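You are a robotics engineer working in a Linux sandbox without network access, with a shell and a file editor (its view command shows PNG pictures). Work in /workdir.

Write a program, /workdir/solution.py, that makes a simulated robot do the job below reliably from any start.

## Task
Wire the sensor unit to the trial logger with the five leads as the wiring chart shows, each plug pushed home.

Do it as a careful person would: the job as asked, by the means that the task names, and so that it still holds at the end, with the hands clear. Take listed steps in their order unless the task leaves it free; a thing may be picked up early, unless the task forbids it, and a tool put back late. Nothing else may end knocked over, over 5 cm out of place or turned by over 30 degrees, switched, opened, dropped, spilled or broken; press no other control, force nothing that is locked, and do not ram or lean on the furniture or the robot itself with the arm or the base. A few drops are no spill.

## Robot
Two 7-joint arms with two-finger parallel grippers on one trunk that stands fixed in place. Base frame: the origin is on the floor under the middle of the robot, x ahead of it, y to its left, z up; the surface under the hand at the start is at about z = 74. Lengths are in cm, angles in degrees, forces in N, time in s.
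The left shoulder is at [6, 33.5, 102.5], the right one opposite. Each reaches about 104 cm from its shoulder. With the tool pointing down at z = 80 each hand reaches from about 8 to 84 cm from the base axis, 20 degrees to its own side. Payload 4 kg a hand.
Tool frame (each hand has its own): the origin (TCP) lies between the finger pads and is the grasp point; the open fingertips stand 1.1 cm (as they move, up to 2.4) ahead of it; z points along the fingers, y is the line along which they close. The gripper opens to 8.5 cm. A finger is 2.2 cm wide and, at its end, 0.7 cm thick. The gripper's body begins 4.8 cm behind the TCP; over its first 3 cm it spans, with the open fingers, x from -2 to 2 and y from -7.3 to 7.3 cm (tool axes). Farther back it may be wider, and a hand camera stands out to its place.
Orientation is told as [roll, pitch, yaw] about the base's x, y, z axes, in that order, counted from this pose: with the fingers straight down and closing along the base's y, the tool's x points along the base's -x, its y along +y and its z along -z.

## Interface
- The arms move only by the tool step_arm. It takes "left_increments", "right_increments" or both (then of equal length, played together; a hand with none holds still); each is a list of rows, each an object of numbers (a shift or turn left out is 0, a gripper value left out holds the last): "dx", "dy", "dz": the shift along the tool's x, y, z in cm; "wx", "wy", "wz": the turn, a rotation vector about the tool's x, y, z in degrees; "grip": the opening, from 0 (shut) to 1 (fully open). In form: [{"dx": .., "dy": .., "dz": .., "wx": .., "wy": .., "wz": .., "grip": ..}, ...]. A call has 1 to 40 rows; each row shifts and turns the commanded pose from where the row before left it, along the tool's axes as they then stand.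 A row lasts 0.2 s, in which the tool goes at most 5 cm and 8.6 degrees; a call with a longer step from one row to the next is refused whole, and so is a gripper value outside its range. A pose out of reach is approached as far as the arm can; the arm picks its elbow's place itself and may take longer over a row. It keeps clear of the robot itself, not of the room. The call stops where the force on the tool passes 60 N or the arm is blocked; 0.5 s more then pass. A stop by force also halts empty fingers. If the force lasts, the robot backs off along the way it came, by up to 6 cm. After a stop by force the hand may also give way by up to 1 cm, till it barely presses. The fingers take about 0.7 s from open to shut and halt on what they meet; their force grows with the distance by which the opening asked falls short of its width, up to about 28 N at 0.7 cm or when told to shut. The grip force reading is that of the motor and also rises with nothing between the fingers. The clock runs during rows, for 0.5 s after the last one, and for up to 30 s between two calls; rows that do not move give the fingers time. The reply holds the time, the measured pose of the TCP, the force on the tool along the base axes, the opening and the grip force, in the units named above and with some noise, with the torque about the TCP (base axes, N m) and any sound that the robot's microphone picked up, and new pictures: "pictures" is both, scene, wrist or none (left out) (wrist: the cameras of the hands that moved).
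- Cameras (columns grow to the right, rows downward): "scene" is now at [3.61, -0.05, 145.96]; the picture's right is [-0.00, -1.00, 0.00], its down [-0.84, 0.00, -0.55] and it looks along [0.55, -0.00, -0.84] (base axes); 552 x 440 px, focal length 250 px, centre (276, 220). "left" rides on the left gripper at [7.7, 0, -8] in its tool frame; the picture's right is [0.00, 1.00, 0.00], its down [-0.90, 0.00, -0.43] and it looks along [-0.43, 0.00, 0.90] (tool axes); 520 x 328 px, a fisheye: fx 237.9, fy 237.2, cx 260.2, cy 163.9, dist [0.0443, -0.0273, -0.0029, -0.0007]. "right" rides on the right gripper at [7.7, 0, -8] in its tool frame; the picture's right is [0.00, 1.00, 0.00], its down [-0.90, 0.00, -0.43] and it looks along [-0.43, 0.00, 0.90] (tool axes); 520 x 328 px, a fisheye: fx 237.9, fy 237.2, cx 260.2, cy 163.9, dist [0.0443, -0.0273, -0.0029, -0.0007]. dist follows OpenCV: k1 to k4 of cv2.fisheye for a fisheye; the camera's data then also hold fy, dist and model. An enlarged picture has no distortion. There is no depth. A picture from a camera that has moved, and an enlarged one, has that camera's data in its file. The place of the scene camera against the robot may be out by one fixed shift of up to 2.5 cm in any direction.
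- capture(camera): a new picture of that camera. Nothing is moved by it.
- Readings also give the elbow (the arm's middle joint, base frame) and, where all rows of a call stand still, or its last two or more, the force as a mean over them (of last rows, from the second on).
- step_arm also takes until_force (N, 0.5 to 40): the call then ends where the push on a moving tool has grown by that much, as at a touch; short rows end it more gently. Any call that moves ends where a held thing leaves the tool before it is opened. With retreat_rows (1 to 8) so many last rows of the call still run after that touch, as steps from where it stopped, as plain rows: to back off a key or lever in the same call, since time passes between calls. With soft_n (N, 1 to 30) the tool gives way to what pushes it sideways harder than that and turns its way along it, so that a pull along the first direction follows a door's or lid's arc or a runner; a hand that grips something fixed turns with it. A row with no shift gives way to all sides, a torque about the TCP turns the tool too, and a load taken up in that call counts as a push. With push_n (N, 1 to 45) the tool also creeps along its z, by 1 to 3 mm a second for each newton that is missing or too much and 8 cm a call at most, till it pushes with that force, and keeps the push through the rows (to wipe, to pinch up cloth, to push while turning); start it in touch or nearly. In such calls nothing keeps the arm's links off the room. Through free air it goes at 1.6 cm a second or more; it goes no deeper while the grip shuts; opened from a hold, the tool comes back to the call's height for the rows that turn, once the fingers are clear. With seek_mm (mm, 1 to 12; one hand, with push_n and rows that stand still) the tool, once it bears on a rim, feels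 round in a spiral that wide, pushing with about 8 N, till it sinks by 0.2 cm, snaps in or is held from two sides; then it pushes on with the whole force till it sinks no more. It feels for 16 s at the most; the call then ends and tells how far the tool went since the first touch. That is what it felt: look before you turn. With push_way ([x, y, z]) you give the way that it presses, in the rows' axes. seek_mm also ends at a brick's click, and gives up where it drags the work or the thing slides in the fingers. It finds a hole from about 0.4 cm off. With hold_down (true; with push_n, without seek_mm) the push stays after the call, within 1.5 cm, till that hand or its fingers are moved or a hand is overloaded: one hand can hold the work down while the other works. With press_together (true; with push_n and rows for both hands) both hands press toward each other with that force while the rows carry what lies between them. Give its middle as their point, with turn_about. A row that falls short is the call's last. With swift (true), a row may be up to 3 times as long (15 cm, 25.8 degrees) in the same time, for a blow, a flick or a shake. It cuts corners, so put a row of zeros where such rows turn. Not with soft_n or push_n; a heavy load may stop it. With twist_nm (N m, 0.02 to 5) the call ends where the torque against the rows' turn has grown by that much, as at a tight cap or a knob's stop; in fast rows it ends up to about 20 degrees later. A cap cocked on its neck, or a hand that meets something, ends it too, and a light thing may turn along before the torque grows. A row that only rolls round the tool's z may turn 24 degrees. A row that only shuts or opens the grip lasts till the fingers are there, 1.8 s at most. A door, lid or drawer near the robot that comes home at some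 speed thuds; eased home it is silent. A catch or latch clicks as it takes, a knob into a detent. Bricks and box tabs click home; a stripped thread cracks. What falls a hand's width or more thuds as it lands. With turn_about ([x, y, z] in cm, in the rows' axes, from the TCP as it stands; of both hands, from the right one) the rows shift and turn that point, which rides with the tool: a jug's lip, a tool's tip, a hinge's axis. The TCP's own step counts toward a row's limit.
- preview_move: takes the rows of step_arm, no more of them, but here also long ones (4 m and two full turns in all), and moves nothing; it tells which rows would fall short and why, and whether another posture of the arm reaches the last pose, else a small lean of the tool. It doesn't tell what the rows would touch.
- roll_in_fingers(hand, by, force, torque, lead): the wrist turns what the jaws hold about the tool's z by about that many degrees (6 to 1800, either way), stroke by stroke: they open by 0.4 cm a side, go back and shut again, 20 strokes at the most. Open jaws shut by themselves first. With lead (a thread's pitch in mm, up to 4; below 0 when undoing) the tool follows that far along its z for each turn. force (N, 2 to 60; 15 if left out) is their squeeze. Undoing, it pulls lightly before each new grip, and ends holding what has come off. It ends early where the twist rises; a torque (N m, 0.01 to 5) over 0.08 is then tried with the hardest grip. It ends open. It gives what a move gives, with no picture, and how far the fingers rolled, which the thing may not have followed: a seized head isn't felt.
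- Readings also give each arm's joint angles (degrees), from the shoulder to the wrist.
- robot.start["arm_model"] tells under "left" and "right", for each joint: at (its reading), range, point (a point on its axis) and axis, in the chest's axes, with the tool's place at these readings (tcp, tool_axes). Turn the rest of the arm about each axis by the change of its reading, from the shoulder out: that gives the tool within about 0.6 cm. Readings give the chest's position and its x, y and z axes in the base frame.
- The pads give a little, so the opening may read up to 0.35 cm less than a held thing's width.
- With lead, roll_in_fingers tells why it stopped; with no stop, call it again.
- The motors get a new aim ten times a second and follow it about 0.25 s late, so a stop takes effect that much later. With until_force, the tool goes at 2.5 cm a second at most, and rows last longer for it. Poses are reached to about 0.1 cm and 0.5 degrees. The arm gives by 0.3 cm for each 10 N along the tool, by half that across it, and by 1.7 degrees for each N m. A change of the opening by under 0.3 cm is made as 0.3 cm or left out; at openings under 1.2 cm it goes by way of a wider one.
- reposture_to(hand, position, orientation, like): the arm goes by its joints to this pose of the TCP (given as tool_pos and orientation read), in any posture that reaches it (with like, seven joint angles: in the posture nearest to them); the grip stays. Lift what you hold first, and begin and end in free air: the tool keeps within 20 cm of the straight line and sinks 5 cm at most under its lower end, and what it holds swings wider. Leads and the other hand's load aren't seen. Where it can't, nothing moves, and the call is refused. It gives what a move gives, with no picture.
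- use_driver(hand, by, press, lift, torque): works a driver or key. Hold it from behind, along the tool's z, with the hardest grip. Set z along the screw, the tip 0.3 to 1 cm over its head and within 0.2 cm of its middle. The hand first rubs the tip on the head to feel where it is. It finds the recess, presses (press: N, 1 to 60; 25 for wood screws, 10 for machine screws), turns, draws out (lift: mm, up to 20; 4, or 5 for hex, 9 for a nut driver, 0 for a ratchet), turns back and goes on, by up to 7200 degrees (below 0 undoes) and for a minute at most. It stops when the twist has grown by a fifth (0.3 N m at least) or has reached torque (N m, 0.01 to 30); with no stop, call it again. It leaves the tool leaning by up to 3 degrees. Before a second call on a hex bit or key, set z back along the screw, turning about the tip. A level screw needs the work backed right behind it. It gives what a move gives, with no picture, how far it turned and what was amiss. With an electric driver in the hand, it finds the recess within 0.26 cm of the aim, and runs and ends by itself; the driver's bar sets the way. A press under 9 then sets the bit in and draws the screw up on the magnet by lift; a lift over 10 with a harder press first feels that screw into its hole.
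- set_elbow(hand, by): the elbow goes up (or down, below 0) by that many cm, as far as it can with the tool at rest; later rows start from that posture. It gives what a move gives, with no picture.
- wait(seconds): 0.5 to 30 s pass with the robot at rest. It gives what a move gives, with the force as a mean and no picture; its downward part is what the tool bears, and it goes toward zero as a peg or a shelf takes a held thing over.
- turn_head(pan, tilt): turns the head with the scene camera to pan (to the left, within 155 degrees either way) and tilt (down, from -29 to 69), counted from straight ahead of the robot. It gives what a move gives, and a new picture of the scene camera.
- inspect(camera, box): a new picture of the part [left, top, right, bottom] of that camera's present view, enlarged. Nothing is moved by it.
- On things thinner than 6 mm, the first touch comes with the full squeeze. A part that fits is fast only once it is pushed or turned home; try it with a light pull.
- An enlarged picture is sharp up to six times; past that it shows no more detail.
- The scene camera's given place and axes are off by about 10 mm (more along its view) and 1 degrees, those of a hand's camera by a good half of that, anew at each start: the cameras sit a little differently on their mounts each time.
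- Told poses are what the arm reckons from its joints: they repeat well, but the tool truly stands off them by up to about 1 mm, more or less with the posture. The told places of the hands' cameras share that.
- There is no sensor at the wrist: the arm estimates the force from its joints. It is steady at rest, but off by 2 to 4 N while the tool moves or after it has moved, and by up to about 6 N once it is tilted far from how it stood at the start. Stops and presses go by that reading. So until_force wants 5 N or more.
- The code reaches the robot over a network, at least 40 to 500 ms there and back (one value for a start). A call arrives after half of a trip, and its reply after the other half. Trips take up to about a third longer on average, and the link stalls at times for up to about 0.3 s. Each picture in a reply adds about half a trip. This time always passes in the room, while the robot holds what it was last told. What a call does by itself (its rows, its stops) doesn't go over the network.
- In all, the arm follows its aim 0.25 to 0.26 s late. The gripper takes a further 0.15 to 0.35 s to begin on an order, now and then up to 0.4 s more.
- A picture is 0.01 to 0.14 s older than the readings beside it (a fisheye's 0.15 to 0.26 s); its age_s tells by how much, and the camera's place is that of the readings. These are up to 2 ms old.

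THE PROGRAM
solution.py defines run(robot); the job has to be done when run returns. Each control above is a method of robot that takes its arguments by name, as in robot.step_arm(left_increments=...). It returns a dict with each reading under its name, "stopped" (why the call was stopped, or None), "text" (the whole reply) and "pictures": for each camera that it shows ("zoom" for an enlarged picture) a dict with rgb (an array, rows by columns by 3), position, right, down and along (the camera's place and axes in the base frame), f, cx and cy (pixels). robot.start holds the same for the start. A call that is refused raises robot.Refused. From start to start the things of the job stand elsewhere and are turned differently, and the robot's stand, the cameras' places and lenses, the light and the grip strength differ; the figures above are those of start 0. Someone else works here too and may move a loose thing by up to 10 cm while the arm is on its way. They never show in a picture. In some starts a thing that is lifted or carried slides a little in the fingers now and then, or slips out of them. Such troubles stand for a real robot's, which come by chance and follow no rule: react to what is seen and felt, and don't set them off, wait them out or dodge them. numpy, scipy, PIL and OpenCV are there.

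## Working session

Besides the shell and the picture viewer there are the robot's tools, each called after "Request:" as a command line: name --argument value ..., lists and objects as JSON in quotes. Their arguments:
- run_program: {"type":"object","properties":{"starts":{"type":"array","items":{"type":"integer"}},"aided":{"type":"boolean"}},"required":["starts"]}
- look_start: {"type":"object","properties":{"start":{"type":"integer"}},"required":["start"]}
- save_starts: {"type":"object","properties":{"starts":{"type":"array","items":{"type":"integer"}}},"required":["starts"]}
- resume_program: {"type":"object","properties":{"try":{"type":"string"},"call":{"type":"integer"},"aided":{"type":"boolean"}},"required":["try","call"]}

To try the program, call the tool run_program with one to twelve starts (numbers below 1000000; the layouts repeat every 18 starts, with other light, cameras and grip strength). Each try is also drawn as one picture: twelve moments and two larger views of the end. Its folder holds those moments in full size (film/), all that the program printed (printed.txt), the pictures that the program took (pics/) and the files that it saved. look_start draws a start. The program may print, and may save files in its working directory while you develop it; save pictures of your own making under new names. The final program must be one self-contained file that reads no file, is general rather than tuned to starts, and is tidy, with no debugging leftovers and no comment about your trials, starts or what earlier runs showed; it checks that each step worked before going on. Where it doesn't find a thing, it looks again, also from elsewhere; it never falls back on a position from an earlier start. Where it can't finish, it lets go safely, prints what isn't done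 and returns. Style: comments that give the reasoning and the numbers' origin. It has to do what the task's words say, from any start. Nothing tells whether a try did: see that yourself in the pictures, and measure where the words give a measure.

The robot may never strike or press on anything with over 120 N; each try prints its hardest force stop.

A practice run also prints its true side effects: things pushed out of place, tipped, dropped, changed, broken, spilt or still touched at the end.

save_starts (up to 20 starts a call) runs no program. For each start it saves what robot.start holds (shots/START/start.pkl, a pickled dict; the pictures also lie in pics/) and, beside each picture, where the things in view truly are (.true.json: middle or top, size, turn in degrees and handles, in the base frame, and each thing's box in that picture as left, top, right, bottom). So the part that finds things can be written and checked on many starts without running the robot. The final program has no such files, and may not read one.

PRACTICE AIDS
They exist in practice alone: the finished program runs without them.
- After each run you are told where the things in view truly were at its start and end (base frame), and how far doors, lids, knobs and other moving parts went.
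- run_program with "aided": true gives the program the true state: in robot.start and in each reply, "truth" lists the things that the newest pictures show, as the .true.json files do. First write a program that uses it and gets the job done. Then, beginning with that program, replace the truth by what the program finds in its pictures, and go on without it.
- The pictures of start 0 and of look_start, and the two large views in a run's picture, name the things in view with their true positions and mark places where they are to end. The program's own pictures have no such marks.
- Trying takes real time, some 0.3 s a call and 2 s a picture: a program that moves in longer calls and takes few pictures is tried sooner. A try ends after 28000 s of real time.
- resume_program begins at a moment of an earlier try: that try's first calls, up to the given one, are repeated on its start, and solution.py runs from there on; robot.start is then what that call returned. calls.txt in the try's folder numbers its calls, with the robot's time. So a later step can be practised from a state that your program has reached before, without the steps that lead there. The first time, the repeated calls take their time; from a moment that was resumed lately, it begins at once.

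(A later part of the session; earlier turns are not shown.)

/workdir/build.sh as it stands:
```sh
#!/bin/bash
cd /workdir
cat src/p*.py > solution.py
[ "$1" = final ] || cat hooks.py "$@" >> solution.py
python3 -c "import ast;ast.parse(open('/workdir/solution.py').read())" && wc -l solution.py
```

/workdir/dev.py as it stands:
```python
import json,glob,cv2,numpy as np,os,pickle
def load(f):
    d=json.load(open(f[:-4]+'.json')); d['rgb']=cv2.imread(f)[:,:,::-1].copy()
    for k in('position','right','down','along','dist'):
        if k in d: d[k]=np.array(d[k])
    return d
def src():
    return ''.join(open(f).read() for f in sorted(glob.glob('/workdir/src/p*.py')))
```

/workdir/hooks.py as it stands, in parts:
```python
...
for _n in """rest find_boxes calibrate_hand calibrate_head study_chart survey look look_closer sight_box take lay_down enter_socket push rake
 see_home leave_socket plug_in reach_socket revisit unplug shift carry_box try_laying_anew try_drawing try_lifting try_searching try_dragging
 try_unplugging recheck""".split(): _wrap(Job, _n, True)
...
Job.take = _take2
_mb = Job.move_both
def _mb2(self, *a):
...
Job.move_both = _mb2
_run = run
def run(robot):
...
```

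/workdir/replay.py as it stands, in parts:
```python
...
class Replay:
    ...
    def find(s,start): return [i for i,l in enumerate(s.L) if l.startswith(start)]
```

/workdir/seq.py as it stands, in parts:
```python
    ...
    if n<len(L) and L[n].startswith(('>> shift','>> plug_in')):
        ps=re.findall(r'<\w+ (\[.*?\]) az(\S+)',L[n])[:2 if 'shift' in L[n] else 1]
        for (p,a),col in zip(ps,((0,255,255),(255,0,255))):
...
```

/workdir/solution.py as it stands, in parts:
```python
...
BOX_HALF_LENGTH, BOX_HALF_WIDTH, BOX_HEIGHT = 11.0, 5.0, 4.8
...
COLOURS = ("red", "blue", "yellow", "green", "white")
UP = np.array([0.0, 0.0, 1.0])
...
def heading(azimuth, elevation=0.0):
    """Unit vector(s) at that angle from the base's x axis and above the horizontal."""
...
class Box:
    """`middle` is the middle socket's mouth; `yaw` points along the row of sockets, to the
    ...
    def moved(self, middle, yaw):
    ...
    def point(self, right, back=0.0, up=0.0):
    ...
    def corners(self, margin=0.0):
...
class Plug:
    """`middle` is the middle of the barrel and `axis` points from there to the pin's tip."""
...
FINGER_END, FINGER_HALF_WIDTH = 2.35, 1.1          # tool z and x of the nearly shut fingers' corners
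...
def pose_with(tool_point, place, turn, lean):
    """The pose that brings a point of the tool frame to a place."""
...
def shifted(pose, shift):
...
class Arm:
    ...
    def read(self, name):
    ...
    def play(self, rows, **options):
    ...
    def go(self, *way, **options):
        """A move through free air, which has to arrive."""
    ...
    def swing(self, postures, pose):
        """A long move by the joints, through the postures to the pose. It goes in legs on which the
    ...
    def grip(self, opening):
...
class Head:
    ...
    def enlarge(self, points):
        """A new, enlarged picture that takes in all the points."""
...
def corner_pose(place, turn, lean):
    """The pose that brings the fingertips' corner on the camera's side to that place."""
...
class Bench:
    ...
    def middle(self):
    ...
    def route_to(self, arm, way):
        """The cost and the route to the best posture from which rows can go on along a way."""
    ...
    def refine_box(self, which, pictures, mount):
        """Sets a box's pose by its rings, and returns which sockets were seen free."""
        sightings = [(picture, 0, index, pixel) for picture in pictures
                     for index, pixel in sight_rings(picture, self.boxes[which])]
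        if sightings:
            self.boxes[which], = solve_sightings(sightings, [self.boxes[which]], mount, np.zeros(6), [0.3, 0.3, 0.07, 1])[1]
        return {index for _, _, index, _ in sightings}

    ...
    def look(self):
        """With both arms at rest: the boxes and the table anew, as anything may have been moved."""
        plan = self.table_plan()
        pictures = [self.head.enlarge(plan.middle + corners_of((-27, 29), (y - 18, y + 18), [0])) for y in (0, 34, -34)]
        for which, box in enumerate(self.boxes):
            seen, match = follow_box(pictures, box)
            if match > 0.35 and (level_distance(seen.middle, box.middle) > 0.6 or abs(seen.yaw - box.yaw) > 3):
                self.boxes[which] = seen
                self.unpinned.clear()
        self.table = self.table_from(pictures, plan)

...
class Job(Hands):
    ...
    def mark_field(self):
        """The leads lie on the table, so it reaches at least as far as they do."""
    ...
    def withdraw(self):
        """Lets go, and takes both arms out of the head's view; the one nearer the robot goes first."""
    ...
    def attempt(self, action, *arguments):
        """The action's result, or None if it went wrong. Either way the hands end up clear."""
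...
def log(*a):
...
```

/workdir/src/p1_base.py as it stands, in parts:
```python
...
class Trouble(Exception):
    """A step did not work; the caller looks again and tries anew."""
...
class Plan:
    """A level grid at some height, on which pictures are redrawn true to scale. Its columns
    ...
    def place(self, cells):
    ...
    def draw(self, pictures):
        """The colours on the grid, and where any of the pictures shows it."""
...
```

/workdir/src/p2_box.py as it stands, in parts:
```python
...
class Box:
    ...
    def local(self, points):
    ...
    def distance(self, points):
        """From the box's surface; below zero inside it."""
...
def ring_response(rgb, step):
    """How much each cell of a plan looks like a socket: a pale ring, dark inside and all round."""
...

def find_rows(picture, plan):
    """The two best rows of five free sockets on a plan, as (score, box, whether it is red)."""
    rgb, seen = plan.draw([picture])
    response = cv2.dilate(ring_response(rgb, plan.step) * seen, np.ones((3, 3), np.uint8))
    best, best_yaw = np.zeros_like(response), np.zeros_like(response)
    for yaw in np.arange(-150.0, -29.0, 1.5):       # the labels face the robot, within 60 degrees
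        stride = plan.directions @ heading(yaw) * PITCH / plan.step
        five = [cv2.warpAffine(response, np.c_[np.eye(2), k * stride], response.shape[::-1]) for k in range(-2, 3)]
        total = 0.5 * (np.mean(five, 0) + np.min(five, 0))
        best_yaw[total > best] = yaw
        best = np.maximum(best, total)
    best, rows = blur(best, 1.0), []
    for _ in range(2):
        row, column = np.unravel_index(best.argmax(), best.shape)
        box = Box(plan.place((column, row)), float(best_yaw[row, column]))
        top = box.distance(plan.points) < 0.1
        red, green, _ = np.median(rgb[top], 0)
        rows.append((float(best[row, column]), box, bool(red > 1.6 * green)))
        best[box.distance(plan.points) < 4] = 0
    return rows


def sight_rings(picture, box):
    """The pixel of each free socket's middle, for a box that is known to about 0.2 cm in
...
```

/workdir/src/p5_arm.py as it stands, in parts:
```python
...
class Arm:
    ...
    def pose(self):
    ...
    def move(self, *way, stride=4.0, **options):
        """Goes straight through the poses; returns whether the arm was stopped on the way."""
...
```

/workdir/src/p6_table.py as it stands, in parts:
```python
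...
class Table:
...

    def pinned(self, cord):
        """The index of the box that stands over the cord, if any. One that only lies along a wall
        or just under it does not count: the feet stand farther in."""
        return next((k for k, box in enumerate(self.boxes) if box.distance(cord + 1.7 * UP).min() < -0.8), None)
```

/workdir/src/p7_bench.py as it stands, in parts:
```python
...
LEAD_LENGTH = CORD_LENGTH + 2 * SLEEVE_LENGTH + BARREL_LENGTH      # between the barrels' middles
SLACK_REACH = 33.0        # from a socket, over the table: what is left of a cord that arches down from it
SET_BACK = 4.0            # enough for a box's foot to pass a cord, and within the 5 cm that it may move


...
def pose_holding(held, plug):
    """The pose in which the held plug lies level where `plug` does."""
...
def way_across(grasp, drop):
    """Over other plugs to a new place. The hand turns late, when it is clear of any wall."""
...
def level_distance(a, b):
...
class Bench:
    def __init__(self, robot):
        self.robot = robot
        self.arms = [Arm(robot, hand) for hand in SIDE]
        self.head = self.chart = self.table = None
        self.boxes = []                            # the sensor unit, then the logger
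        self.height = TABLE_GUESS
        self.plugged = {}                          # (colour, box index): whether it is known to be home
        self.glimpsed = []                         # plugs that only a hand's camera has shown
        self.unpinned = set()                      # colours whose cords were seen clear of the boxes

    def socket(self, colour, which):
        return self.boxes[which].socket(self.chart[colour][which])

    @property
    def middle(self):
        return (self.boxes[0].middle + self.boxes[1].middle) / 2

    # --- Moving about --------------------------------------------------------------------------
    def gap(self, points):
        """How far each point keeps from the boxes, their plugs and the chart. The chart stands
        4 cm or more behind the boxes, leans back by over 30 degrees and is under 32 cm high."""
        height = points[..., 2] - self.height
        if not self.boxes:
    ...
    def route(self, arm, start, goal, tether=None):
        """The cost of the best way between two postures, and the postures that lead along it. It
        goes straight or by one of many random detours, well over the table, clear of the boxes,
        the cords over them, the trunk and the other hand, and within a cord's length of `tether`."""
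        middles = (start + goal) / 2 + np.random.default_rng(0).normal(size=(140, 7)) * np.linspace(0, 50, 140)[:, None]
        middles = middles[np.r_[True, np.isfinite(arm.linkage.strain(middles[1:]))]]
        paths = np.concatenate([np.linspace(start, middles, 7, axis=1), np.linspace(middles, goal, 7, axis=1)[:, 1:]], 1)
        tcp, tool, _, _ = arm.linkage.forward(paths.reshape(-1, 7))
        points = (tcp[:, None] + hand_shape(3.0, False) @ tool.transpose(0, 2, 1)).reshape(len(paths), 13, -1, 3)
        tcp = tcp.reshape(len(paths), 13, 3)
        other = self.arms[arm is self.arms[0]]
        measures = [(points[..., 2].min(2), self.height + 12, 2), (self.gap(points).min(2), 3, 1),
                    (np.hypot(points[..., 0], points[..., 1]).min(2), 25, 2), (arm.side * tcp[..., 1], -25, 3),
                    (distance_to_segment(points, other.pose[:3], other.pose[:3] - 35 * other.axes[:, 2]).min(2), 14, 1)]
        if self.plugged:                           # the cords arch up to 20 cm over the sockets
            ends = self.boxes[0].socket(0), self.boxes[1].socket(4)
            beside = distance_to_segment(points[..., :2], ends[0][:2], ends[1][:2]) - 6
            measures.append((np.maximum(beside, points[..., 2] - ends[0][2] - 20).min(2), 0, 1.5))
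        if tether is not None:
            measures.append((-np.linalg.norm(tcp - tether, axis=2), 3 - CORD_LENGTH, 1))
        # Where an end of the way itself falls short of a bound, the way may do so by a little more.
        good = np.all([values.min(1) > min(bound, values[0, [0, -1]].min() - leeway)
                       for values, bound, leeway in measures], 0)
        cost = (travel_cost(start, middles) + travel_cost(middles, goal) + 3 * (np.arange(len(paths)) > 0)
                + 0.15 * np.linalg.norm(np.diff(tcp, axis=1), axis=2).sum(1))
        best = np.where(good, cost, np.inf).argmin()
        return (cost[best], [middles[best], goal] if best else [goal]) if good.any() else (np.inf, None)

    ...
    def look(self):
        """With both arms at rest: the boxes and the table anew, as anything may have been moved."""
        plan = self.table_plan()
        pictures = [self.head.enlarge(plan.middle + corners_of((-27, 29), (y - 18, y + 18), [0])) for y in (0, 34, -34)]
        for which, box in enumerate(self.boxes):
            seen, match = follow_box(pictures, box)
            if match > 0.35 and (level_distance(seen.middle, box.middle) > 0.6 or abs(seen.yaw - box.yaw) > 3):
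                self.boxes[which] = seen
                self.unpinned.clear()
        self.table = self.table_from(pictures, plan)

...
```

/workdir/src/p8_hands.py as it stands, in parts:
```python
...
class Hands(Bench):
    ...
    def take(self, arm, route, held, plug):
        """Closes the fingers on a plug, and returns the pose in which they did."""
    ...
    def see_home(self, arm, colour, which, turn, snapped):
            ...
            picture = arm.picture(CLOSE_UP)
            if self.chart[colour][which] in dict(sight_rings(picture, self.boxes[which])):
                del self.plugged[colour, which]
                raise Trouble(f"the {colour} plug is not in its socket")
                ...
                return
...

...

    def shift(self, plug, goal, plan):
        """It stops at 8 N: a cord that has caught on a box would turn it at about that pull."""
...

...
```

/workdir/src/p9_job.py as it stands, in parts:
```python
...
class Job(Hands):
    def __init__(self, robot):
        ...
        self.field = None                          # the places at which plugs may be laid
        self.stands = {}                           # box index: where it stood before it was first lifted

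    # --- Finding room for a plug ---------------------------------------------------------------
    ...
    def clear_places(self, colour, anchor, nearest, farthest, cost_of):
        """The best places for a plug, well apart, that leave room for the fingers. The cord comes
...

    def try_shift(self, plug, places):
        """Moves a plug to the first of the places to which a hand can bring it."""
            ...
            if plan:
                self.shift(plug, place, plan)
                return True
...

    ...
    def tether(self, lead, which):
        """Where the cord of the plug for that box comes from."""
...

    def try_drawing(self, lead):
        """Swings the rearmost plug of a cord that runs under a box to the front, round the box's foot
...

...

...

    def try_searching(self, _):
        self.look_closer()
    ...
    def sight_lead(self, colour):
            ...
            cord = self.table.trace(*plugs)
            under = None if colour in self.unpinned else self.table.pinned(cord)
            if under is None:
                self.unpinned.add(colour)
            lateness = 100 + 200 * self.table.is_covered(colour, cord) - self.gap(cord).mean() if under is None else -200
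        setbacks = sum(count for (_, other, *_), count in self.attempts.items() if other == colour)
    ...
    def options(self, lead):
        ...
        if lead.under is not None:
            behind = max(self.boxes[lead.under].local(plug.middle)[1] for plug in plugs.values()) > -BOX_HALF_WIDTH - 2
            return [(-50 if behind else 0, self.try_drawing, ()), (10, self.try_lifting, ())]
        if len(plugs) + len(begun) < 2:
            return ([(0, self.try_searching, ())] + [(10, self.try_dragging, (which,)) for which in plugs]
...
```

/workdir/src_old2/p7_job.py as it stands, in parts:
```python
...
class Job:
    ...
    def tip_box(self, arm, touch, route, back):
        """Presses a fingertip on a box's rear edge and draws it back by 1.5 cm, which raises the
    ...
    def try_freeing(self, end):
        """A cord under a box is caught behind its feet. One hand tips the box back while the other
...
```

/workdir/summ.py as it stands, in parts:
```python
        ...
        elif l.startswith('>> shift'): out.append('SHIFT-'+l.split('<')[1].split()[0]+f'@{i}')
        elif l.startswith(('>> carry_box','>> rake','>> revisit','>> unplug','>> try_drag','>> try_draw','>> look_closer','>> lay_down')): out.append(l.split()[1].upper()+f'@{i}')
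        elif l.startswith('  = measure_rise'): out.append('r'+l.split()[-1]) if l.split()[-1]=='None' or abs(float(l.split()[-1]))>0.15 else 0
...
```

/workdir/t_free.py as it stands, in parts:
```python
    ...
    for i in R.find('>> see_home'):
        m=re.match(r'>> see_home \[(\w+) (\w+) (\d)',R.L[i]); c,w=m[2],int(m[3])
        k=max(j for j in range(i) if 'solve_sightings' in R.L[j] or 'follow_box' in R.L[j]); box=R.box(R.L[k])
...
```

```bash
cd /workdir && sed -e 's/|left_torque[^|]*//; s/|right_torque[^|]*//; s/|left joints allow.*head pan[^|]*//; s/|[a-z]*_elbow[^|]*//g; s/|[a-z]*_width[^|]*//g; s/|[a-z]*_finger_force[^|]*//g; s/|right_joint[^|]*//' runs/020_start15/printed.txt | cut -c1-600; ls runs/020_start15/pics runs/020_start15/film
```

```text
['arm_model', 'chest axes', 'chest position', 'clock', 'head pan, tilt', "left joints allow a turn about the tool's z of", 'left_contact_force', 'left_elbow', 'left_finger_force', 'left_joint angles', 'left_orientation', 'left_tool_pos', 'left_torque', 'left_width', 'pictures', "right joints allow a turn about the tool's z of", 'right_contact_force', 'right_elbow', 'right_finger_force', 'right_joint angles', 'right_orientation', 'right_tool_pos', 'right_torque', 'right_width', 'stopped', 'text', 'truth']
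L [0, 0, 2.2] every row is in reach
L [0, 0, 0.5] every row is in reach
L [-1, 0, 2.2] every row is in reach
both every row is in reach
clock: 181.4|left_tool_pos: [51.19, -19.03, 78.15]|left_orientation: [0.4, -12.5, -9.5]|left_contact_force: [-30.7, 7.0, -0.9]|left_joint angles: [36.7, 67.2, -43.4, 57.6, -124.4, -64.8, -70.8]|right_tool_pos: [64.01, -20.54, 78.93]|right_orientation: [0.6, 11.7, -9.2]|right_contact_force: [29.3, -4.8, -7.9]
[([57.7, -19.6, 76.7], 3)]
clock: 182.8|left_tool_pos: [50.97, -19.0, 78.11]|left_orientation: [0.4, -11.9, -9.5]|left_contact_force: [-29.8, 7.3, -4.7]|left_joint angles: [36.6, 67.3, -43.6, 57.4, -125.0, -65.1, -70.3]|right_tool_pos: [63.75, -20.49, 79.63]|right_orientation: [0.6, 12.2, -9.2]|right_contact_force: [28.9, -3.0, -5.2]
[([57.5, -19.5, 77.0], 8)]
clock: 184.0|left_tool_pos: [50.84, -18.99, 78.08]|left_orientation: [0.4, -11.6, -9.5]|left_contact_force: [-28.7, 6.1, -5.4]|left_joint angles: [36.6, 67.4, -43.8, 57.3, -125.1, -65.2, -70.2]|right_tool_pos: [63.53, -20.47, 80.11]|right_orientation: [0.6, 12.8, -9.2]|right_contact_force: [27.0, -2.8, -3.1]
[([57.3, -19.5, 77.2], 11)]
clock: 185.2|left_tool_pos: [50.92, -19.05, 78.05]|left_orientation: [0.3, -12.2, -9.9]|left_contact_force: [-29.6, 4.3, -5.2]|left_joint angles: [36.5, 67.2, -43.8, 58.0, -124.4, -64.7, -70.5]|right_tool_pos: [63.55, -20.58, 80.32]|right_orientation: [0.4, 12.9, -9.6]|right_contact_force: [26.9, -3.7, -6.4]
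[([57.3, -19.6, 77.3], 12)]
clock: 186.9|left_tool_pos: [51.0, -18.92, 77.95]|left_orientation: [0.2, -12.3, -9.9]|left_contact_force: [0.0, -0.9, -2.7]|left_joint angles: [36.3, 67.2, -43.7, 58.4, -124.3, -64.3, -70.6]|right_tool_pos: [63.87, -20.75, 80.64]|right_orientation: [0.3, 12.3, -10.0]|right_contact_force: [5.9, -1.5, -3.5]|stops so far: 1|stopped in row 2 
[([57.6, -19.7, 76.6], 3)]
runs/020_start15/film:
00_0s.png
01_17s.png
02_35s.png
03_46s.png
04_64s.png
05_81s.png
06_95s.png
07_125s.png
08_140s.png
09_162s.png
10_181s.png
11_187s.png

runs/020_start15/pics:
101_scene.json
101_scene.png
105_scene.json
105_scene.png
```

```bash
cd /workdir && python3 mont.py v/a.png 2 1.4 runs/020_start15/film/10_181s.png runs/020_start15/pics/105_scene.png && python3 -c "
import pickle;st=pickle.load(open('shots/0/start.pkl','rb'));print(st['arm_model']['left'])"
```

```text
{'at': [-4.3, 24.1, -30.76, 79.09, 12.19, 80.03, 153.61], 'range': [[-175.0, 175.0], [-126.0, 126.0], [-175.0, 175.0], [2.0, 145.0], [-175.0, 175.0], [-117.0, 117.0], [-175.0, 175.0]], 'point': [[6.0, 33.0, -12.84], [5.96, 33.54, 0.0], [14.48, 34.82, 19.2], [22.79, 34.89, 38.54], [40.93, 25.21, 35.09], [50.28, 20.56, 33.27], [50.28, 20.52, 16.53]], 'axis': [[0.0, 0.0, -1.0], [-0.075, 0.9972, 0.0], [0.4072, 0.0306, 0.9128], [0.4011, 0.8919, -0.2089], [0.8828, -0.4372, -0.1718], [0.4437, 0.8962, -0.0009], [0.0008, -0.0014, -1.0]], 'slides': [False, False, False, False, False, False, False], 'tcp': [50.29, 20.5, 2.32], 'tool_axes': [[-1.0, -0.0009, -0.0008], [-0.0009, 1.0, -0.0014], [0.0008, -0.0014, -1.0]]}
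```

View /workdir/v/a.png

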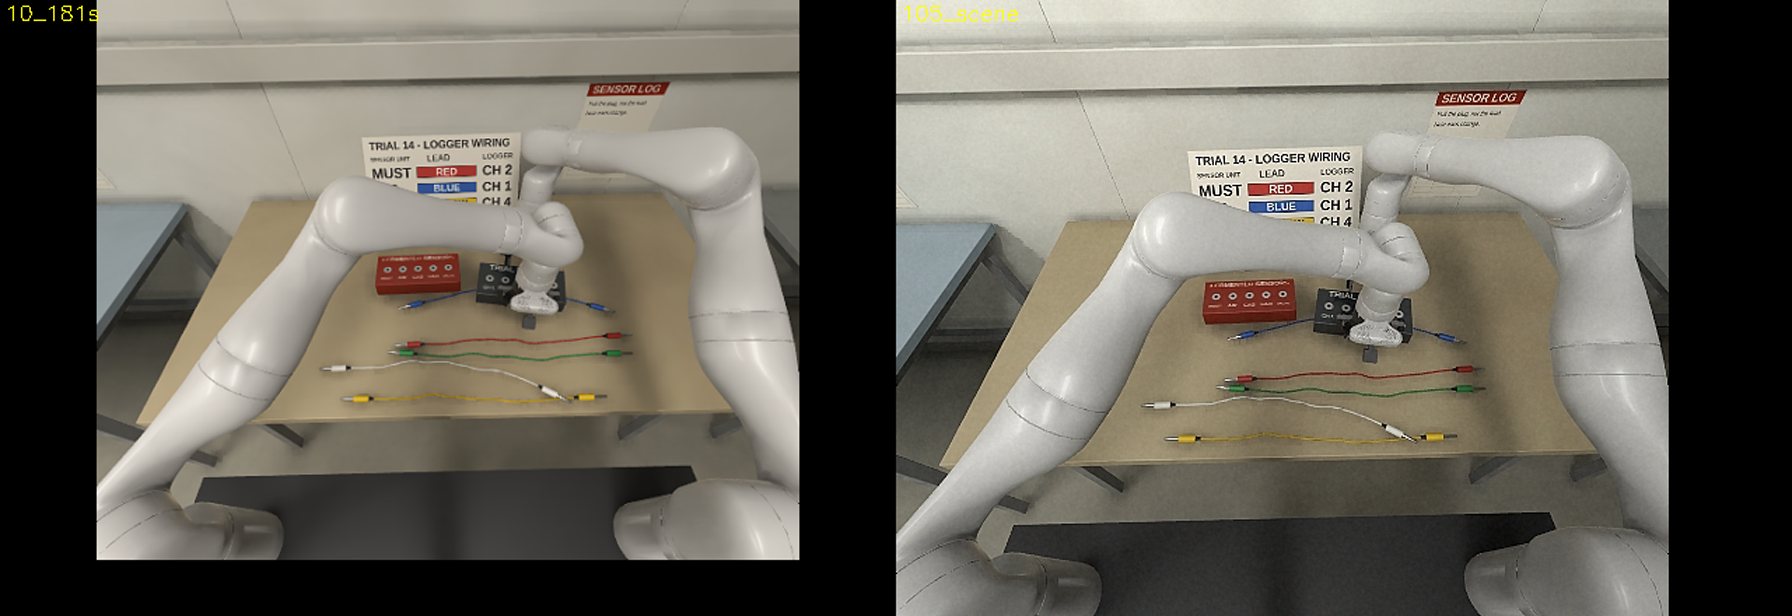

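```bash
cd /workdir && cat > mkres.py <<'E'
# python3 mkres.py run call [extra.py] : builds solution.py that restores the Job from the log and goes on
import sys,subprocess,base64
from replay import *
run,call=sys.argv[1],int(sys.argv[2])
R=Replay(run); L=R.L
end=next((i for i,l in enumerate(L) if re.match(r'   #(\d+) ',l) and int(l.split()[0][1:])>call),len(L))
boxes=list(R.boxes); plugged={}; pl=[]
for i,l in enumerate(L[:end]):
    if l.startswith('  = follow_box') or (l.startswith('  = solve_sightings') and i>70):
        b=R.box(l); k=int(np.argmin([np.linalg.norm(b.middle-x.middle) for x in boxes])); boxes[k]=boxes[k].moved(b.middle,b.yaw)
    m=re.match(r'>> see_home \[(\w+) (\w+) (\d)',l)
    if m: plugged[m[2],int(m[3])]=True
for i in R.find('  = sight_lead')[:5]: pl+=[eval(x) for x in re.findall(r'<\w+ (\[.*?\])',L[i])]
st=dict(boxes=[(b.middle.tolist(),b.yaw,b.print.astype(np.float16).tobytes(),b.print.shape) for b in boxes],plugged=plugged,mount={k:v.tolist() for k,v in R.mount.items()},pl=pl)
open('res_.py','w').write(f'''
import pickle as _pk, base64 as _b64
_ST=_pk.loads(_b64.b64decode({base64.b64encode(pickle.dumps(st))!r}))
def _restore(self):
    self.head=Head(self.robot,0,52); self.head.mount=np.array(_ST['mount']['scene'])
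    for a in self.arms: a.mount=np.array(_ST['mount'][a.hand])
    self.boxes=[Box(m,y,np.frombuffer(p,np.float16).reshape(s).astype(np.float32)) for m,y,p,s in _ST['boxes']]
    self.chart=dict(red=(0,1),blue=(1,0),yellow=(2,3),green=(3,4),white=(4,2)); self.plugged=dict(_ST['plugged'])
    class T:
        def plugs(s,c): return [Plug(c,p,UP) for p in _ST['pl'][COLOURS.index(c)*2:][:2]]
    self.table=T(); self.mark_field()
def _go(self):
    self.withdraw(); self.look()
    n=0
    while n<_STEPS and self.attempt(self.step) is not False:
        self.look(); n+=1
_STEPS=99
def _work(self):
    _restore(self); _go(self)
Job.work=_work
Job.report=lambda self:None
''')
subprocess.run(['./build.sh','res_.py']+sys.argv[3:])
E
cat > e4.py <<'E'
def _go(self):
    self.look()
    for which, arm, right, inset, lean, way in ((1, self.arms[0], -5, 0.8, 30, 28), (0, self.arms[1], 5, 0.8, 30, 28), (0, self.arms[1], 5, 0.8, 30, 40)):
        box = self.boxes[which]
        back = heading(box.yaw + 90)
        spot = box.point(right, BOX_HALF_WIDTH - inset)
        touches = [corner_pose(spot, box.yaw - 90 + skew, -lean) for skew in (0,)]
        # with the hand leaning forward the lower corner is the one away from the camera
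        touches = [pose_with([FINGER_HALF_WIDTH, 0, FINGER_END], spot, box.yaw - 90, -lean)]
        _, route, touch = min(((*self.route_to(arm, [shifted(t, 9 * UP), t]), t) for t in touches), key=first)
        arm.grip(0)
        arm.swing(route, shifted(touch, 9 * UP))
        arm.go(shifted(touch, 0.5 * UP))
        log("touch", touch.round(2))
        d = heading(box.yaw + 90, way - 90)
        arm.play([dict(zip(("dx", "dy", "dz"), ((-0.8 * UP) @ arm.axes).tolist())), {}, {}])
        row = dict(zip(("dx", "dy", "dz"), ((0.4 * d) @ arm.axes).tolist()))
        for k in range(10):
            arm.play([row, {}, {}], pictures="scene")
            log("        boxes", [(t["centre"], t.get("tilt"), t.get("yaw")) for t in arm.reply.get("truth") or [] if t["name"].endswith(("unit", "logger"))])
            if arm.read("contact_force")[2] > 42: break
        self.head.enlarge(box.corners(4))
        arm.play([{a: -v for a, v in row.items()}] * (k + 1))
        self.withdraw()
E
grep -n "#4[3-7] " runs/019_start15/log.txt | cut -c1-80; python3 mkres.py 019_start15 46 e4.py
```

```text
59:   #43 inspect scene pic15
60:   #44 inspect scene pic16
64:   #45 inspect scene pic17
65:   #46 inspect scene pic18
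77:   #47 repo t116.1 r [63.95,-38.12,89.75] o0.0,105.1 F[-0.8,-0.6,0.7] w8.51/0
1952 solution.py
```

Request:
resume_program --try "019_start15" --call 46 --aided true

```text
start 15: the program ran to its end; ended at 242 s after 63 calls; force stops 0; side effects: none; picture: runs/021_start15/film.png
truly, at the start (base frame, cm): red lead middle [43.4, -16.3, 74.3]; red plug middle [42.8, 8.5, 74.7], turned -179.0 degrees; red plug middle [44.0, -41.2, 74.7], turned 2.0 degrees; blue lead middle [59.0, -14.7, 74.3]; blue plug middle [53.8, 9.7, 74.7], turned 13.0 degrees; blue plug middle [63.9, -39.1, 74.7], turned -170.0 degrees; yellow lead middle [29.9, -5.7, 74.3]; yellow plug middle [30.3, 19.2, 74.7], turned 179.0 degrees; yellow plug middle [29.5, -30.6, 74.7], turned 1.0 degrees; green lead middle [39.5, -14.8, 74.3]; green plug middle [40.7, 10.1, 74.7], turned 174.0 degrees; green plug middle [39.4, -39.7, 74.7], turned 0.0 degrees; white lead middle [37.0, 0.4, 74.3]; white plug middle [37.3, 25.2, 74.7], turned 177.0 degrees; white plug middle [30.3, -23.1, 74.8], turned 20.0 degrees; sensor unit middle [62.8, 6.9, 76.4], turned -89.0 degrees
truly, at the end (base frame, cm): red lead middle [43.4, -16.3, 74.3]; red plug middle [42.8, 8.5, 74.7], turned -179.0 degrees; red plug middle [44.0, -41.2, 74.7], turned 2.0 degrees; blue lead middle [58.9, -14.7, 74.3]; blue plug middle [53.9, 9.7, 74.7], turned 12.0 degrees; blue plug middle [64.0, -39.0, 74.7], turned -176.0 degrees; yellow lead middle [29.9, -5.7, 74.3]; yellow plug middle [30.3, 19.2, 74.7], turned 179.0 degrees; yellow plug middle [29.5, -30.6, 74.7], turned 1.0 degrees; green lead middle [39.5, -14.8, 74.3]; green plug middle [40.7, 10.1, 74.7], turned 174.0 degrees;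 green plug middle [39.4, -39.7, 74.7], turned 0.0 degrees; white lead middle [37.0, 0.4, 74.3]; white plug middle [37.3, 25.2, 74.7], turned 177.0 degrees; white plug middle [30.3, -23.1, 74.8], turned 20.0 degrees
```

```bash
cd /workdir && cut -c1-170 runs/021_start15/log.txt | sed 's/q\[[^]]*\]//' | awk '/boxes/{print prev, $0; prev=""; next} {if(prev!="")print prev; prev=$0} END{print prev}' | sed 's/  */ /g'
```

```text
 #1 turn_head pic1
>> look []
 #2 inspect scene pic2
 #3 inspect scene pic3
 #4 inspect scene pic4
 = follow_box [<box [62.85, 6.88, 78.72] -88.9> 0.93]
 = follow_box [<box [59.29, -18.35, 78.88] -86.9> 0.94]
 #5 step t117.6 l [41.97,53.98,102.01] o27.9,-65.2 F[1.3,0.3,-0.8] w0.0/26.0 
 #6 repo t124.6 l [65.26,-6.29,91.63] o-27.8,-4.3 F[0.0,-0.3,-2.4] w0.0/25.7 
 #7 repo t126.1 l [62.95,-13.14,90.43] o-29.9,3.1 F[0.9,-0.8,-2.9] w0.0/25.8 
 #8 step t127.5 l [63.03,-13.22,82.08] o-30.1,3.2 F[-0.1,-0.2,-1.3] w0.0/25.6 
touch [ 62.99 -13.14 81.47 -176.9 -30. ]
 #9 step t128.9 l [63.14,-13.13,81.38] o-30.2,3.3 F[0.9,0.6,0.9] w0.0/22.0 
 #10 step t130.4 l [63.19,-13.14,81.36] o-30.1,3.2 F[-2.8,2.1,4.7] w0.0/22.2 boxes [([59.4, -18.4, 76.5], 1, -87.0)]
 #11 step t131.9 l [63.27,-13.22,81.34] o-30.1,3.3 F[-5.0,3.1,8.2] w0.0/22.2 boxes [([59.4, -18.4, 76.5], 1, -87.0)]
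 #12 step t133.5 l [63.31,-13.23,81.34] o-30.1,3.2 F[-9.3,5.1,13.8] w0.0/21.8 boxes [([59.4, -18.4, 76.5], 1, -87.0)]
 #13 step t135.1 l [63.33,-13.25,81.32] o-30.0,3.2 F[-13.0,7.6,19.2] w0.0/22.1 boxes [([59.4, -18.4, 76.5], 1, -87.0)]
 #14 step t136.7 l [63.55,-13.25,81.33] o-30.1,3.3 F[-15.1,8.9,22.8] w0.0/21.8 boxes [([59.5, -18.4, 76.7], 4, -87.0)]
 #15 step t138.2 l [63.9,-13.44,81.31] o-30.5,3.4 F[-11.1,5.5,24.0] w0.0/22.1 boxes [([59.5, -18.4, 76.6], 3, -87.0)]
 #16 step t139.8 l [64.58,-13.4,81.17] o-31.1,3.6 F[-6.5,4.4,25.0] w0.0/21.7 boxes [([59.9, -18.4, 77.2], 11, -87.0)]
 #17 step t141.4 l [65.0,-13.35,81.0] o-31.5,3.8 F[-2.0,2.5,26.5] w0.0/21.9 boxes [([60.3, -18.3, 77.6], 17, -87.0)]
 #18 step t142.9 l [65.54,-13.33,80.76] o-31.9,4.0 F[3.0,0.9,24.8] w0.0/21.9 boxes [([60.7, -18.3, 78.0], 24, -87.0)]
 #19 step t144.5 l [66.01,-13.28,80.48] o-32.3,4.2 F[7.3,0.3,25.2] w0.0/21.7 boxes [([61.2, -18.3, 78.4], 31, -87.0)]
 #20 inspect scene pic15
 #21 step t147.9 l [63.15,-13.17,81.42] o-30.3,3.3 F[1.6,-1.6,0.5] w0.0/22.4 
 #22 step t149.3 l [63.05,-13.18,81.4] o-30.3,3.3 F[0.9,-0.8,0.6] w1.18/0.2 
>> rest [left]
 #23 step t150.6 l [62.99,-13.17,87.77] o-30.1,3.3 F[0.2,-0.6,-2.4] w1.18/0.0 
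 #24 repo t157.7 l [46.9,52.31,100.81] o24.5,-54.0 F[-0.4,0.0,0.3] w1.18/0.0 
 #25 repo t159.3 l [41.93,54.0,102.09] o28.0,-65.1 F[-0.4,0.3,0.4] w1.18/0.1 
 #26 step t161.4 r [42.01,-54.02,102.01] o27.8,64.7 F[0.1,-0.8,-0.4] w0.0/23.0 
 #27 repo t168.5 r [66.88,2.02,90.29] o-29.9,1.4 F[1.0,-0.6,-1.4] w0.0/23.0 
 #28 step t170.0 r [66.96,1.92,81.85] o-30.2,1.1 F[0.4,1.3,-0.7] w0.0/23.1 
touch [ 66.92 1.96 81.31 -178.9 -30. ]
 #29 step t171.4 r [66.99,1.92,81.42] o-30.3,1.0 F[-0.6,-0.4,5.5] w0.0/22.1 
 #30 step t172.8 r [67.12,1.95,81.42] o-30.3,1.0 F[-4.4,-1.4,9.6] w0.0/21.8 boxes [([62.8, 6.9, 76.4], 0, -89.0)]
 #31 step t174.4 r [67.2,2.03,81.4] o-30.4,0.9 F[-6.8,-3.2,14.3] w0.0/21.2 boxes [([62.8, 6.9, 76.4], 0, -89.0)]
 #32 step t176.0 r [67.3,2.06,81.42] o-30.4,1.0 F[-10.3,-4.8,19.7] w0.0/21.9 boxes [([62.8, 6.9, 76.4], 0, -89.0)]
 #33 step t177.6 r [67.42,2.06,81.38] o-30.4,1.0 F[-12.9,-5.7,23.7] w0.0/21.7 boxes [([62.9, 6.9, 76.5], 1, -89.0)]
 #34 step t179.1 r [68.0,2.08,81.35] o-30.9,0.8 F[-9.5,-5.0,26.2] w0.0/21.8 boxes [([63.2, 6.9, 77.0], 8, -89.0)]
 #35 step t180.7 r [68.37,2.07,81.24] o-31.3,0.7 F[-6.9,-4.7,27.0] w0.0/22.4 boxes [([63.5, 6.9, 77.3], 12, -89.0)]
 #36 step t182.3 r [68.93,2.09,81.07] o-31.8,0.6 F[-1.2,-1.7,27.6] w0.0/21.5 boxes [([63.9, 7.0, 77.8], 20, -89.0)]
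 #37 step t183.8 r [69.33,2.11,80.88] o-32.2,0.3 F[2.9,-0.7,27.4] w0.0/22.0 boxes [([64.3, 7.0, 78.1], 25, -89.0)]
 #38 step t185.4 r [69.73,2.13,80.62] o-32.4,0.1 F[6.3,-0.4,27.7] w0.0/21.8 boxes [([64.7, 7.0, 78.4], 31, -89.0)]
 #39 step t187.0 r [69.87,2.11,80.55] o-32.4,0.1 F[4.3,-1.9,31.5] w0.0/22.4 boxes [([64.9, 7.0, 78.5], 33, -89.0)]
 #40 inspect scene pic26
 #41 step t190.4 r [67.18,1.96,81.43] o-30.5,0.7 F[5.6,1.7,3.2] w0.0/21.1 
 #42 step t192.2 r [67.16,1.98,81.47] o-30.4,0.7 F[2.6,1.9,0.1] w1.18/0.1 
>> rest [right]
 #43 step t193.5 r [66.99,1.91,87.51] o-29.8,1.0 F[0.1,1.1,-0.8] w1.18/0.0 
 #44 repo t200.8 r [42.02,-54.07,102.01] o28.1,65.1 F[1.0,-0.1,0.3] w1.18/0.0 
 #45 step t202.5 r [42.03,-54.06,102.01] o28.1,65.1 F[1.1,-0.2,0.4] w0.0/25.9 
 #46 repo t209.6 r [66.96,1.96,90.35] o-30.0,1.2 F[-0.1,0.3,-0.4] w0.0/26.2 
 #47 step t211.0 r [66.93,1.98,81.85] o-30.1,1.2 F[0.6,0.3,0.1] w0.0/26.3 
touch [ 66.92 1.96 81.31 -178.9 -30. ]
 #48 step t212.4 r [66.96,1.97,81.43] o-30.1,1.2 F[-1.9,-1.3,7.5] w0.0/21.8 
 #49 step t213.8 r [67.07,2.01,81.41] o-30.1,1.2 F[-5.1,-2.4,10.6] w0.0/21.8 boxes [([62.9, 6.9, 76.4], 0, -89.0)]
 #50 step t215.4 r [67.17,2.06,81.41] o-30.1,1.2 F[-8.1,-3.0,14.4] w0.0/22.0 boxes [([62.9, 6.9, 76.4], 0, -89.0)]
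 #51 step t217.0 r [67.26,2.09,81.41] o-29.9,1.3 F[-13.6,-5.3,19.6] w0.0/21.9 boxes [([62.9, 6.9, 76.4], 0, -89.0)]
 #52 step t218.5 r [68.36,1.9,80.36] o-30.3,0.9 F[4.2,-0.1,6.7] w0.0/21.7 boxes [([62.9, 6.9, 76.4], 0, -89.0)]
 #53 step t220.1 r [68.54,1.99,80.01] o-30.4,1.0 F[3.4,0.1,7.2] w0.0/21.6 boxes [([62.9, 6.9, 76.4], 0, -89.0)]
 #54 step t221.7 r [68.75,2.02,79.67] o-30.3,1.0 F[3.4,0.3,6.1] w0.0/21.7 boxes [([62.9, 6.9, 76.4], 0, -89.0)]
 #55 step t223.3 r [68.94,2.03,79.35] o-30.3,1.0 F[3.5,0.7,5.0] w0.0/22.2 boxes [([62.9, 6.9, 76.4], 0, -89.0)]
 #56 step t224.8 r [69.2,1.98,78.92] o-30.2,1.0 F[3.2,0.6,5.1] w0.0/22.1 boxes [([62.9, 6.9, 76.4], 0, -89.0)]
 #57 step t226.4 r [69.4,2.02,78.56] o-30.1,1.1 F[3.2,0.8,5.1] w0.0/21.8 boxes [([62.9, 6.9, 76.4], 0, -89.0)]
 #58 step t228.0 r [69.57,2.03,78.26] o-30.0,1.1 F[2.9,-0.2,4.0] w0.0/22.3 boxes [([62.9, 6.9, 76.4], 0, -89.0)]
 #59 inspect scene pic37
 #60 step t231.4 r [67.19,1.8,80.99] o-30.2,0.8 F[5.1,0.2,-0.8] w0.0/25.8 
 #61 step t233.4 r [67.22,1.8,80.98] o-30.3,0.8 F[2.1,0.4,-0.8] w1.18/0.0 
>> rest [right]
 #62 step t234.8 r [66.92,1.93,87.93] o-30.1,0.8 F[1.4,0.5,-0.3] w1.18/0.0 
 #63 repo t242.1 r [41.98,-54.01,102.03] o27.9,65.0 F[0.1,0.4,0.0] w1.18/0.1 
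real 195.9347701072693 cpu 3.713237562
```

```bash
cd /workdir && python3 - <<'E'
def sub(p,a,b,cnt=1):
    s=open(p).read(); assert a in s,(p,a); open(p,'w').write(s.replace(a,b,cnt))
def cut(p,a,b,new):
    s=open(p).read(); i=s.index(a); j=s.index(b,i) if b else len(s); open(p,'w').write(s[:i]+new+s[j:])
sub('src/p2_box.py','def find_rows(','''def is_free(picture, socket):
    """A free socket responds with 0.45 or more, one with a plug in it with under 0.25."""
    plan = Plan(socket, 0, (2.2, 2.2), 0.1)
    response = ring_response(plan.draw([picture])[0], plan.step)
    return response[np.linalg.norm(plan.points - socket, axis=2) < 0.4].max() > 0.4


def find_rows(''')
sub('src/p8_hands.py','''            if self.chart[colour][which] in dict(sight_rings(picture, self.boxes[which])):
''','''            if is_free(picture, socket):
''')
cut('src/p8_hands.py','    def shift(self',None,'''    def tip_box(self, arm, which):
        """The box is wider than a hand opens. A fingertip on its rear edge tips it like a book on a
        shelf: 25 N or so, down and backward, raise the front feet. Returns the shift that undoes it."""
        box = self.boxes[which]
        spot = box.point(-5 * arm.side, BOX_HALF_WIDTH - 0.9)
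        touches = [corner_pose(spot, box.yaw - 90, lean) for lean in (-30, -45, -15)]
        _, route, touch = min(((*self.route_to(arm, [shifted(t, 9 * UP), t]), t) for t in touches), key=first)
        if not route:
            raise Trouble(f"the {arm.hand} hand does not reach the box")
        arm.grip(0)
        arm.swing(route, shifted(touch, 9 * UP))
        arm.go(shifted(touch, 0.5 * UP))
        arm.move(shifted(touch, -0.4 * UP), stride=0.3)
        way = heading(box.yaw + 90, 22 - 90)       # the fingertip would slip at 30 degrees
        for pressed in np.arange(0.4, 5, 0.4):
            arm.move(shifted(arm.pose, 0.4 * way), stride=0.2)
            _, back, up = box.local(arm.pose[:3]) - box.local(touch[:3])
            if up < -0.6 or arm.read("contact_force")[2] > 45:
                break
            if back > 1.3:                         # the box then leans by about 10 degrees
                return -pressed * way
        raise Trouble("the box did not tip")

    def shift(self, plug, goal, plan, under=None):
        """Moves a plug, while the other hand tips the box `under` off its cord if need be. It stops
        at 8 N: a cord that has caught on a box would turn it at about that pull."""
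        _, arm, held, route = plan
        helper = self.other(arm)
        grasp = self.take(arm, route, held, plug)
        easing = None if under is None else self.tip_box(helper, under)
        arm.move(*way_across(grasp, pose_holding(held, goal)), stride=1.5, until_force=8)
        arm.move(np.r_[arm.pose[:2], grasp[2] + 0.1, arm.pose[3:]], stride=1.0, until_force=8)
        if easing is not None:
            helper.move(shifted(helper.pose, easing), stride=0.3)
''')
sub('src/p7_bench.py',"SET_BACK = 4.0            # enough for a box's foot to pass a cord, and within the 5 cm that it may move\n","")
sub('src/p7_bench.py',"        other = self.arms[arm is self.arms[0]]\n","        other = self.other(arm)\n")
sub('src/p7_bench.py',"    @property\n    def middle(self):","    def other(self, arm):\n        return self.arms[arm is self.arms[0]]\n\n    @property\n    def middle(self):")
sub('src/p9_job.py',"        self.stands = {}                           # box index: where it stood before it was first lifted\n","")
sub('src/p9_job.py',"def try_shift(self, plug, places):","def try_shift(self, plug, places, under=None):")
sub('src/p9_job.py',"self.shift(plug, place, plan)","self.shift(plug, place, plan, under)")
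cut('src/p9_job.py','    def try_drawing(','    def try_searching(','''    def try_freeing(self, lead, which):
        """Swings a cord out from under a box by one of its plugs, and draws it straight."""
        plug, anchor = lead.plugs[which], self.tether(lead, which)

        def cost_of(place):
            clearance = self.boxes[lead.under].distance(np.linspace(anchor, place.middle, 25)).min()
            return level_distance(place.middle, plug.middle) + 12 * max(0, 4 - clearance)

        return self.try_shift(plug, self.clear_places(lead.colour, anchor, LEAD_LENGTH - 2, LEAD_LENGTH + 5, cost_of), lead.under)

''')
cut('src/p9_job.py','            behind = max(','        if len(plugs) + len(begun)','''            return [(-self.boxes[lead.under].local(plug.middle)[1], self.try_freeing, (which,)) for which, plug in plugs.items()]
''')
sub('src/p9_job.py','''            under = None if colour in self.unpinned else self.table.pinned(cord)
            if under is None:
                self.unpinned.add(colour)
''','''            # The feet stand a little way in from the walls. A cord that was behind one may still hug
            # it unseen, so it has to show clear of the box. One that was free cannot get behind one.
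            if self.pinned.get(colour, True):
                under = self.table.box_over(cord, 0.8 if colour in self.pinned else -0.8)
                self.pinned[colour] = under is not None
''')
sub('src/p7_bench.py',"        self.unpinned = set()                      # colours whose cords were seen clear of the boxes","        self.pinned = {}                           # colour: whether a box stood over its cord when last seen")
sub('src/p7_bench.py',"                self.unpinned.clear()\n","                self.pinned = {colour: True for colour in self.pinned if self.pinned[colour]}\n")
cut('src/p6_table.py','    def pinned(',None,'''    def box_over(self, cord, margin):
        """The index of a box that a cord comes nearer than `margin`, which is below zero under it."""
        return next((k for k, box in enumerate(self.boxes) if box.distance(cord + 1.7 * UP).min() < margin), None)
''')
s=open('hooks.py').read()
s=s.replace("carry_box try_laying_anew try_drawing try_lifting","tip_box try_laying_anew try_freeing")
i=s.index('_mb = Job'); j=s.index('_run = run'); s=s[:i]+s[j:]
open('hooks.py','w').write(s)
sub('summ.py',"'>> carry_box'","'>> tip_box'"); sub('summ.py',"'>> try_draw',","")
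E
cat > e5.py <<'E'
_STEPS=3
E
python3 mkres.py 019_start15 46 e5.py
```

```text
1903 solution.py
```

Request:
resume_program --try "019_start15" --call 46 --aided true

```text
start 15: the program ran to its end; ended at 273 s after 82 calls; force stops 0; side effects: none; picture: runs/022_start15/film.png
truly, at the start (base frame, cm): red lead middle [43.4, -16.3, 74.3]; red plug middle [42.8, 8.5, 74.7], turned -179.0 degrees; red plug middle [44.0, -41.2, 74.7], turned 2.0 degrees; blue lead middle [59.0, -14.7, 74.3]; blue plug middle [53.8, 9.7, 74.7], turned 13.0 degrees; blue plug middle [63.9, -39.1, 74.7], turned -170.0 degrees; yellow lead middle [29.9, -5.7, 74.3]; yellow plug middle [30.3, 19.2, 74.7], turned 179.0 degrees; yellow plug middle [29.5, -30.6, 74.7], turned 1.0 degrees; green lead middle [39.5, -14.8, 74.3]; green plug middle [40.7, 10.1, 74.7], turned 174.0 degrees; green plug middle [39.4, -39.7, 74.7], turned 0.0 degrees; white lead middle [37.0, 0.4, 74.3]; white plug middle [37.3, 25.2, 74.7], turned 177.0 degrees; white plug middle [30.3, -23.1, 74.8], turned 20.0 degrees; sensor unit middle [62.8, 6.9, 76.4], turned -89.0 degrees
truly, at the end (base frame, cm): red lead middle [43.4, -16.3, 74.3]; red plug middle [42.8, 8.5, 74.7], turned -179.0 degrees; red plug middle [44.0, -41.2, 74.7], turned 2.0 degrees; blue lead middle [51.1, -15.2, 74.3]; blue plug middle [50.4, 9.1, 74.7], turned -170.0 degrees; blue plug middle [47.4, -39.6, 74.7], turned -2.0 degrees; yellow lead middle [29.9, -5.7, 74.3]; yellow plug middle [30.3, 19.2, 74.7], turned 179.0 degrees; yellow plug middle [29.5, -30.6, 74.7], turned 1.0 degrees; green lead middle [39.5, -14.8, 74.3]; green plug middle [40.7, 10.1, 74.7], turned 174.0 degrees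; green plug middle [39.4, -39.7, 74.7], turned 0.0 degrees; white lead middle [37.0, 0.4, 74.3]; white plug middle [37.3, 25.2, 74.7], turned 177.0 degrees; white plug middle [30.3, -23.1, 74.8], turned 20.0 degrees
Setback: the blue plug is not in the fingers.
```

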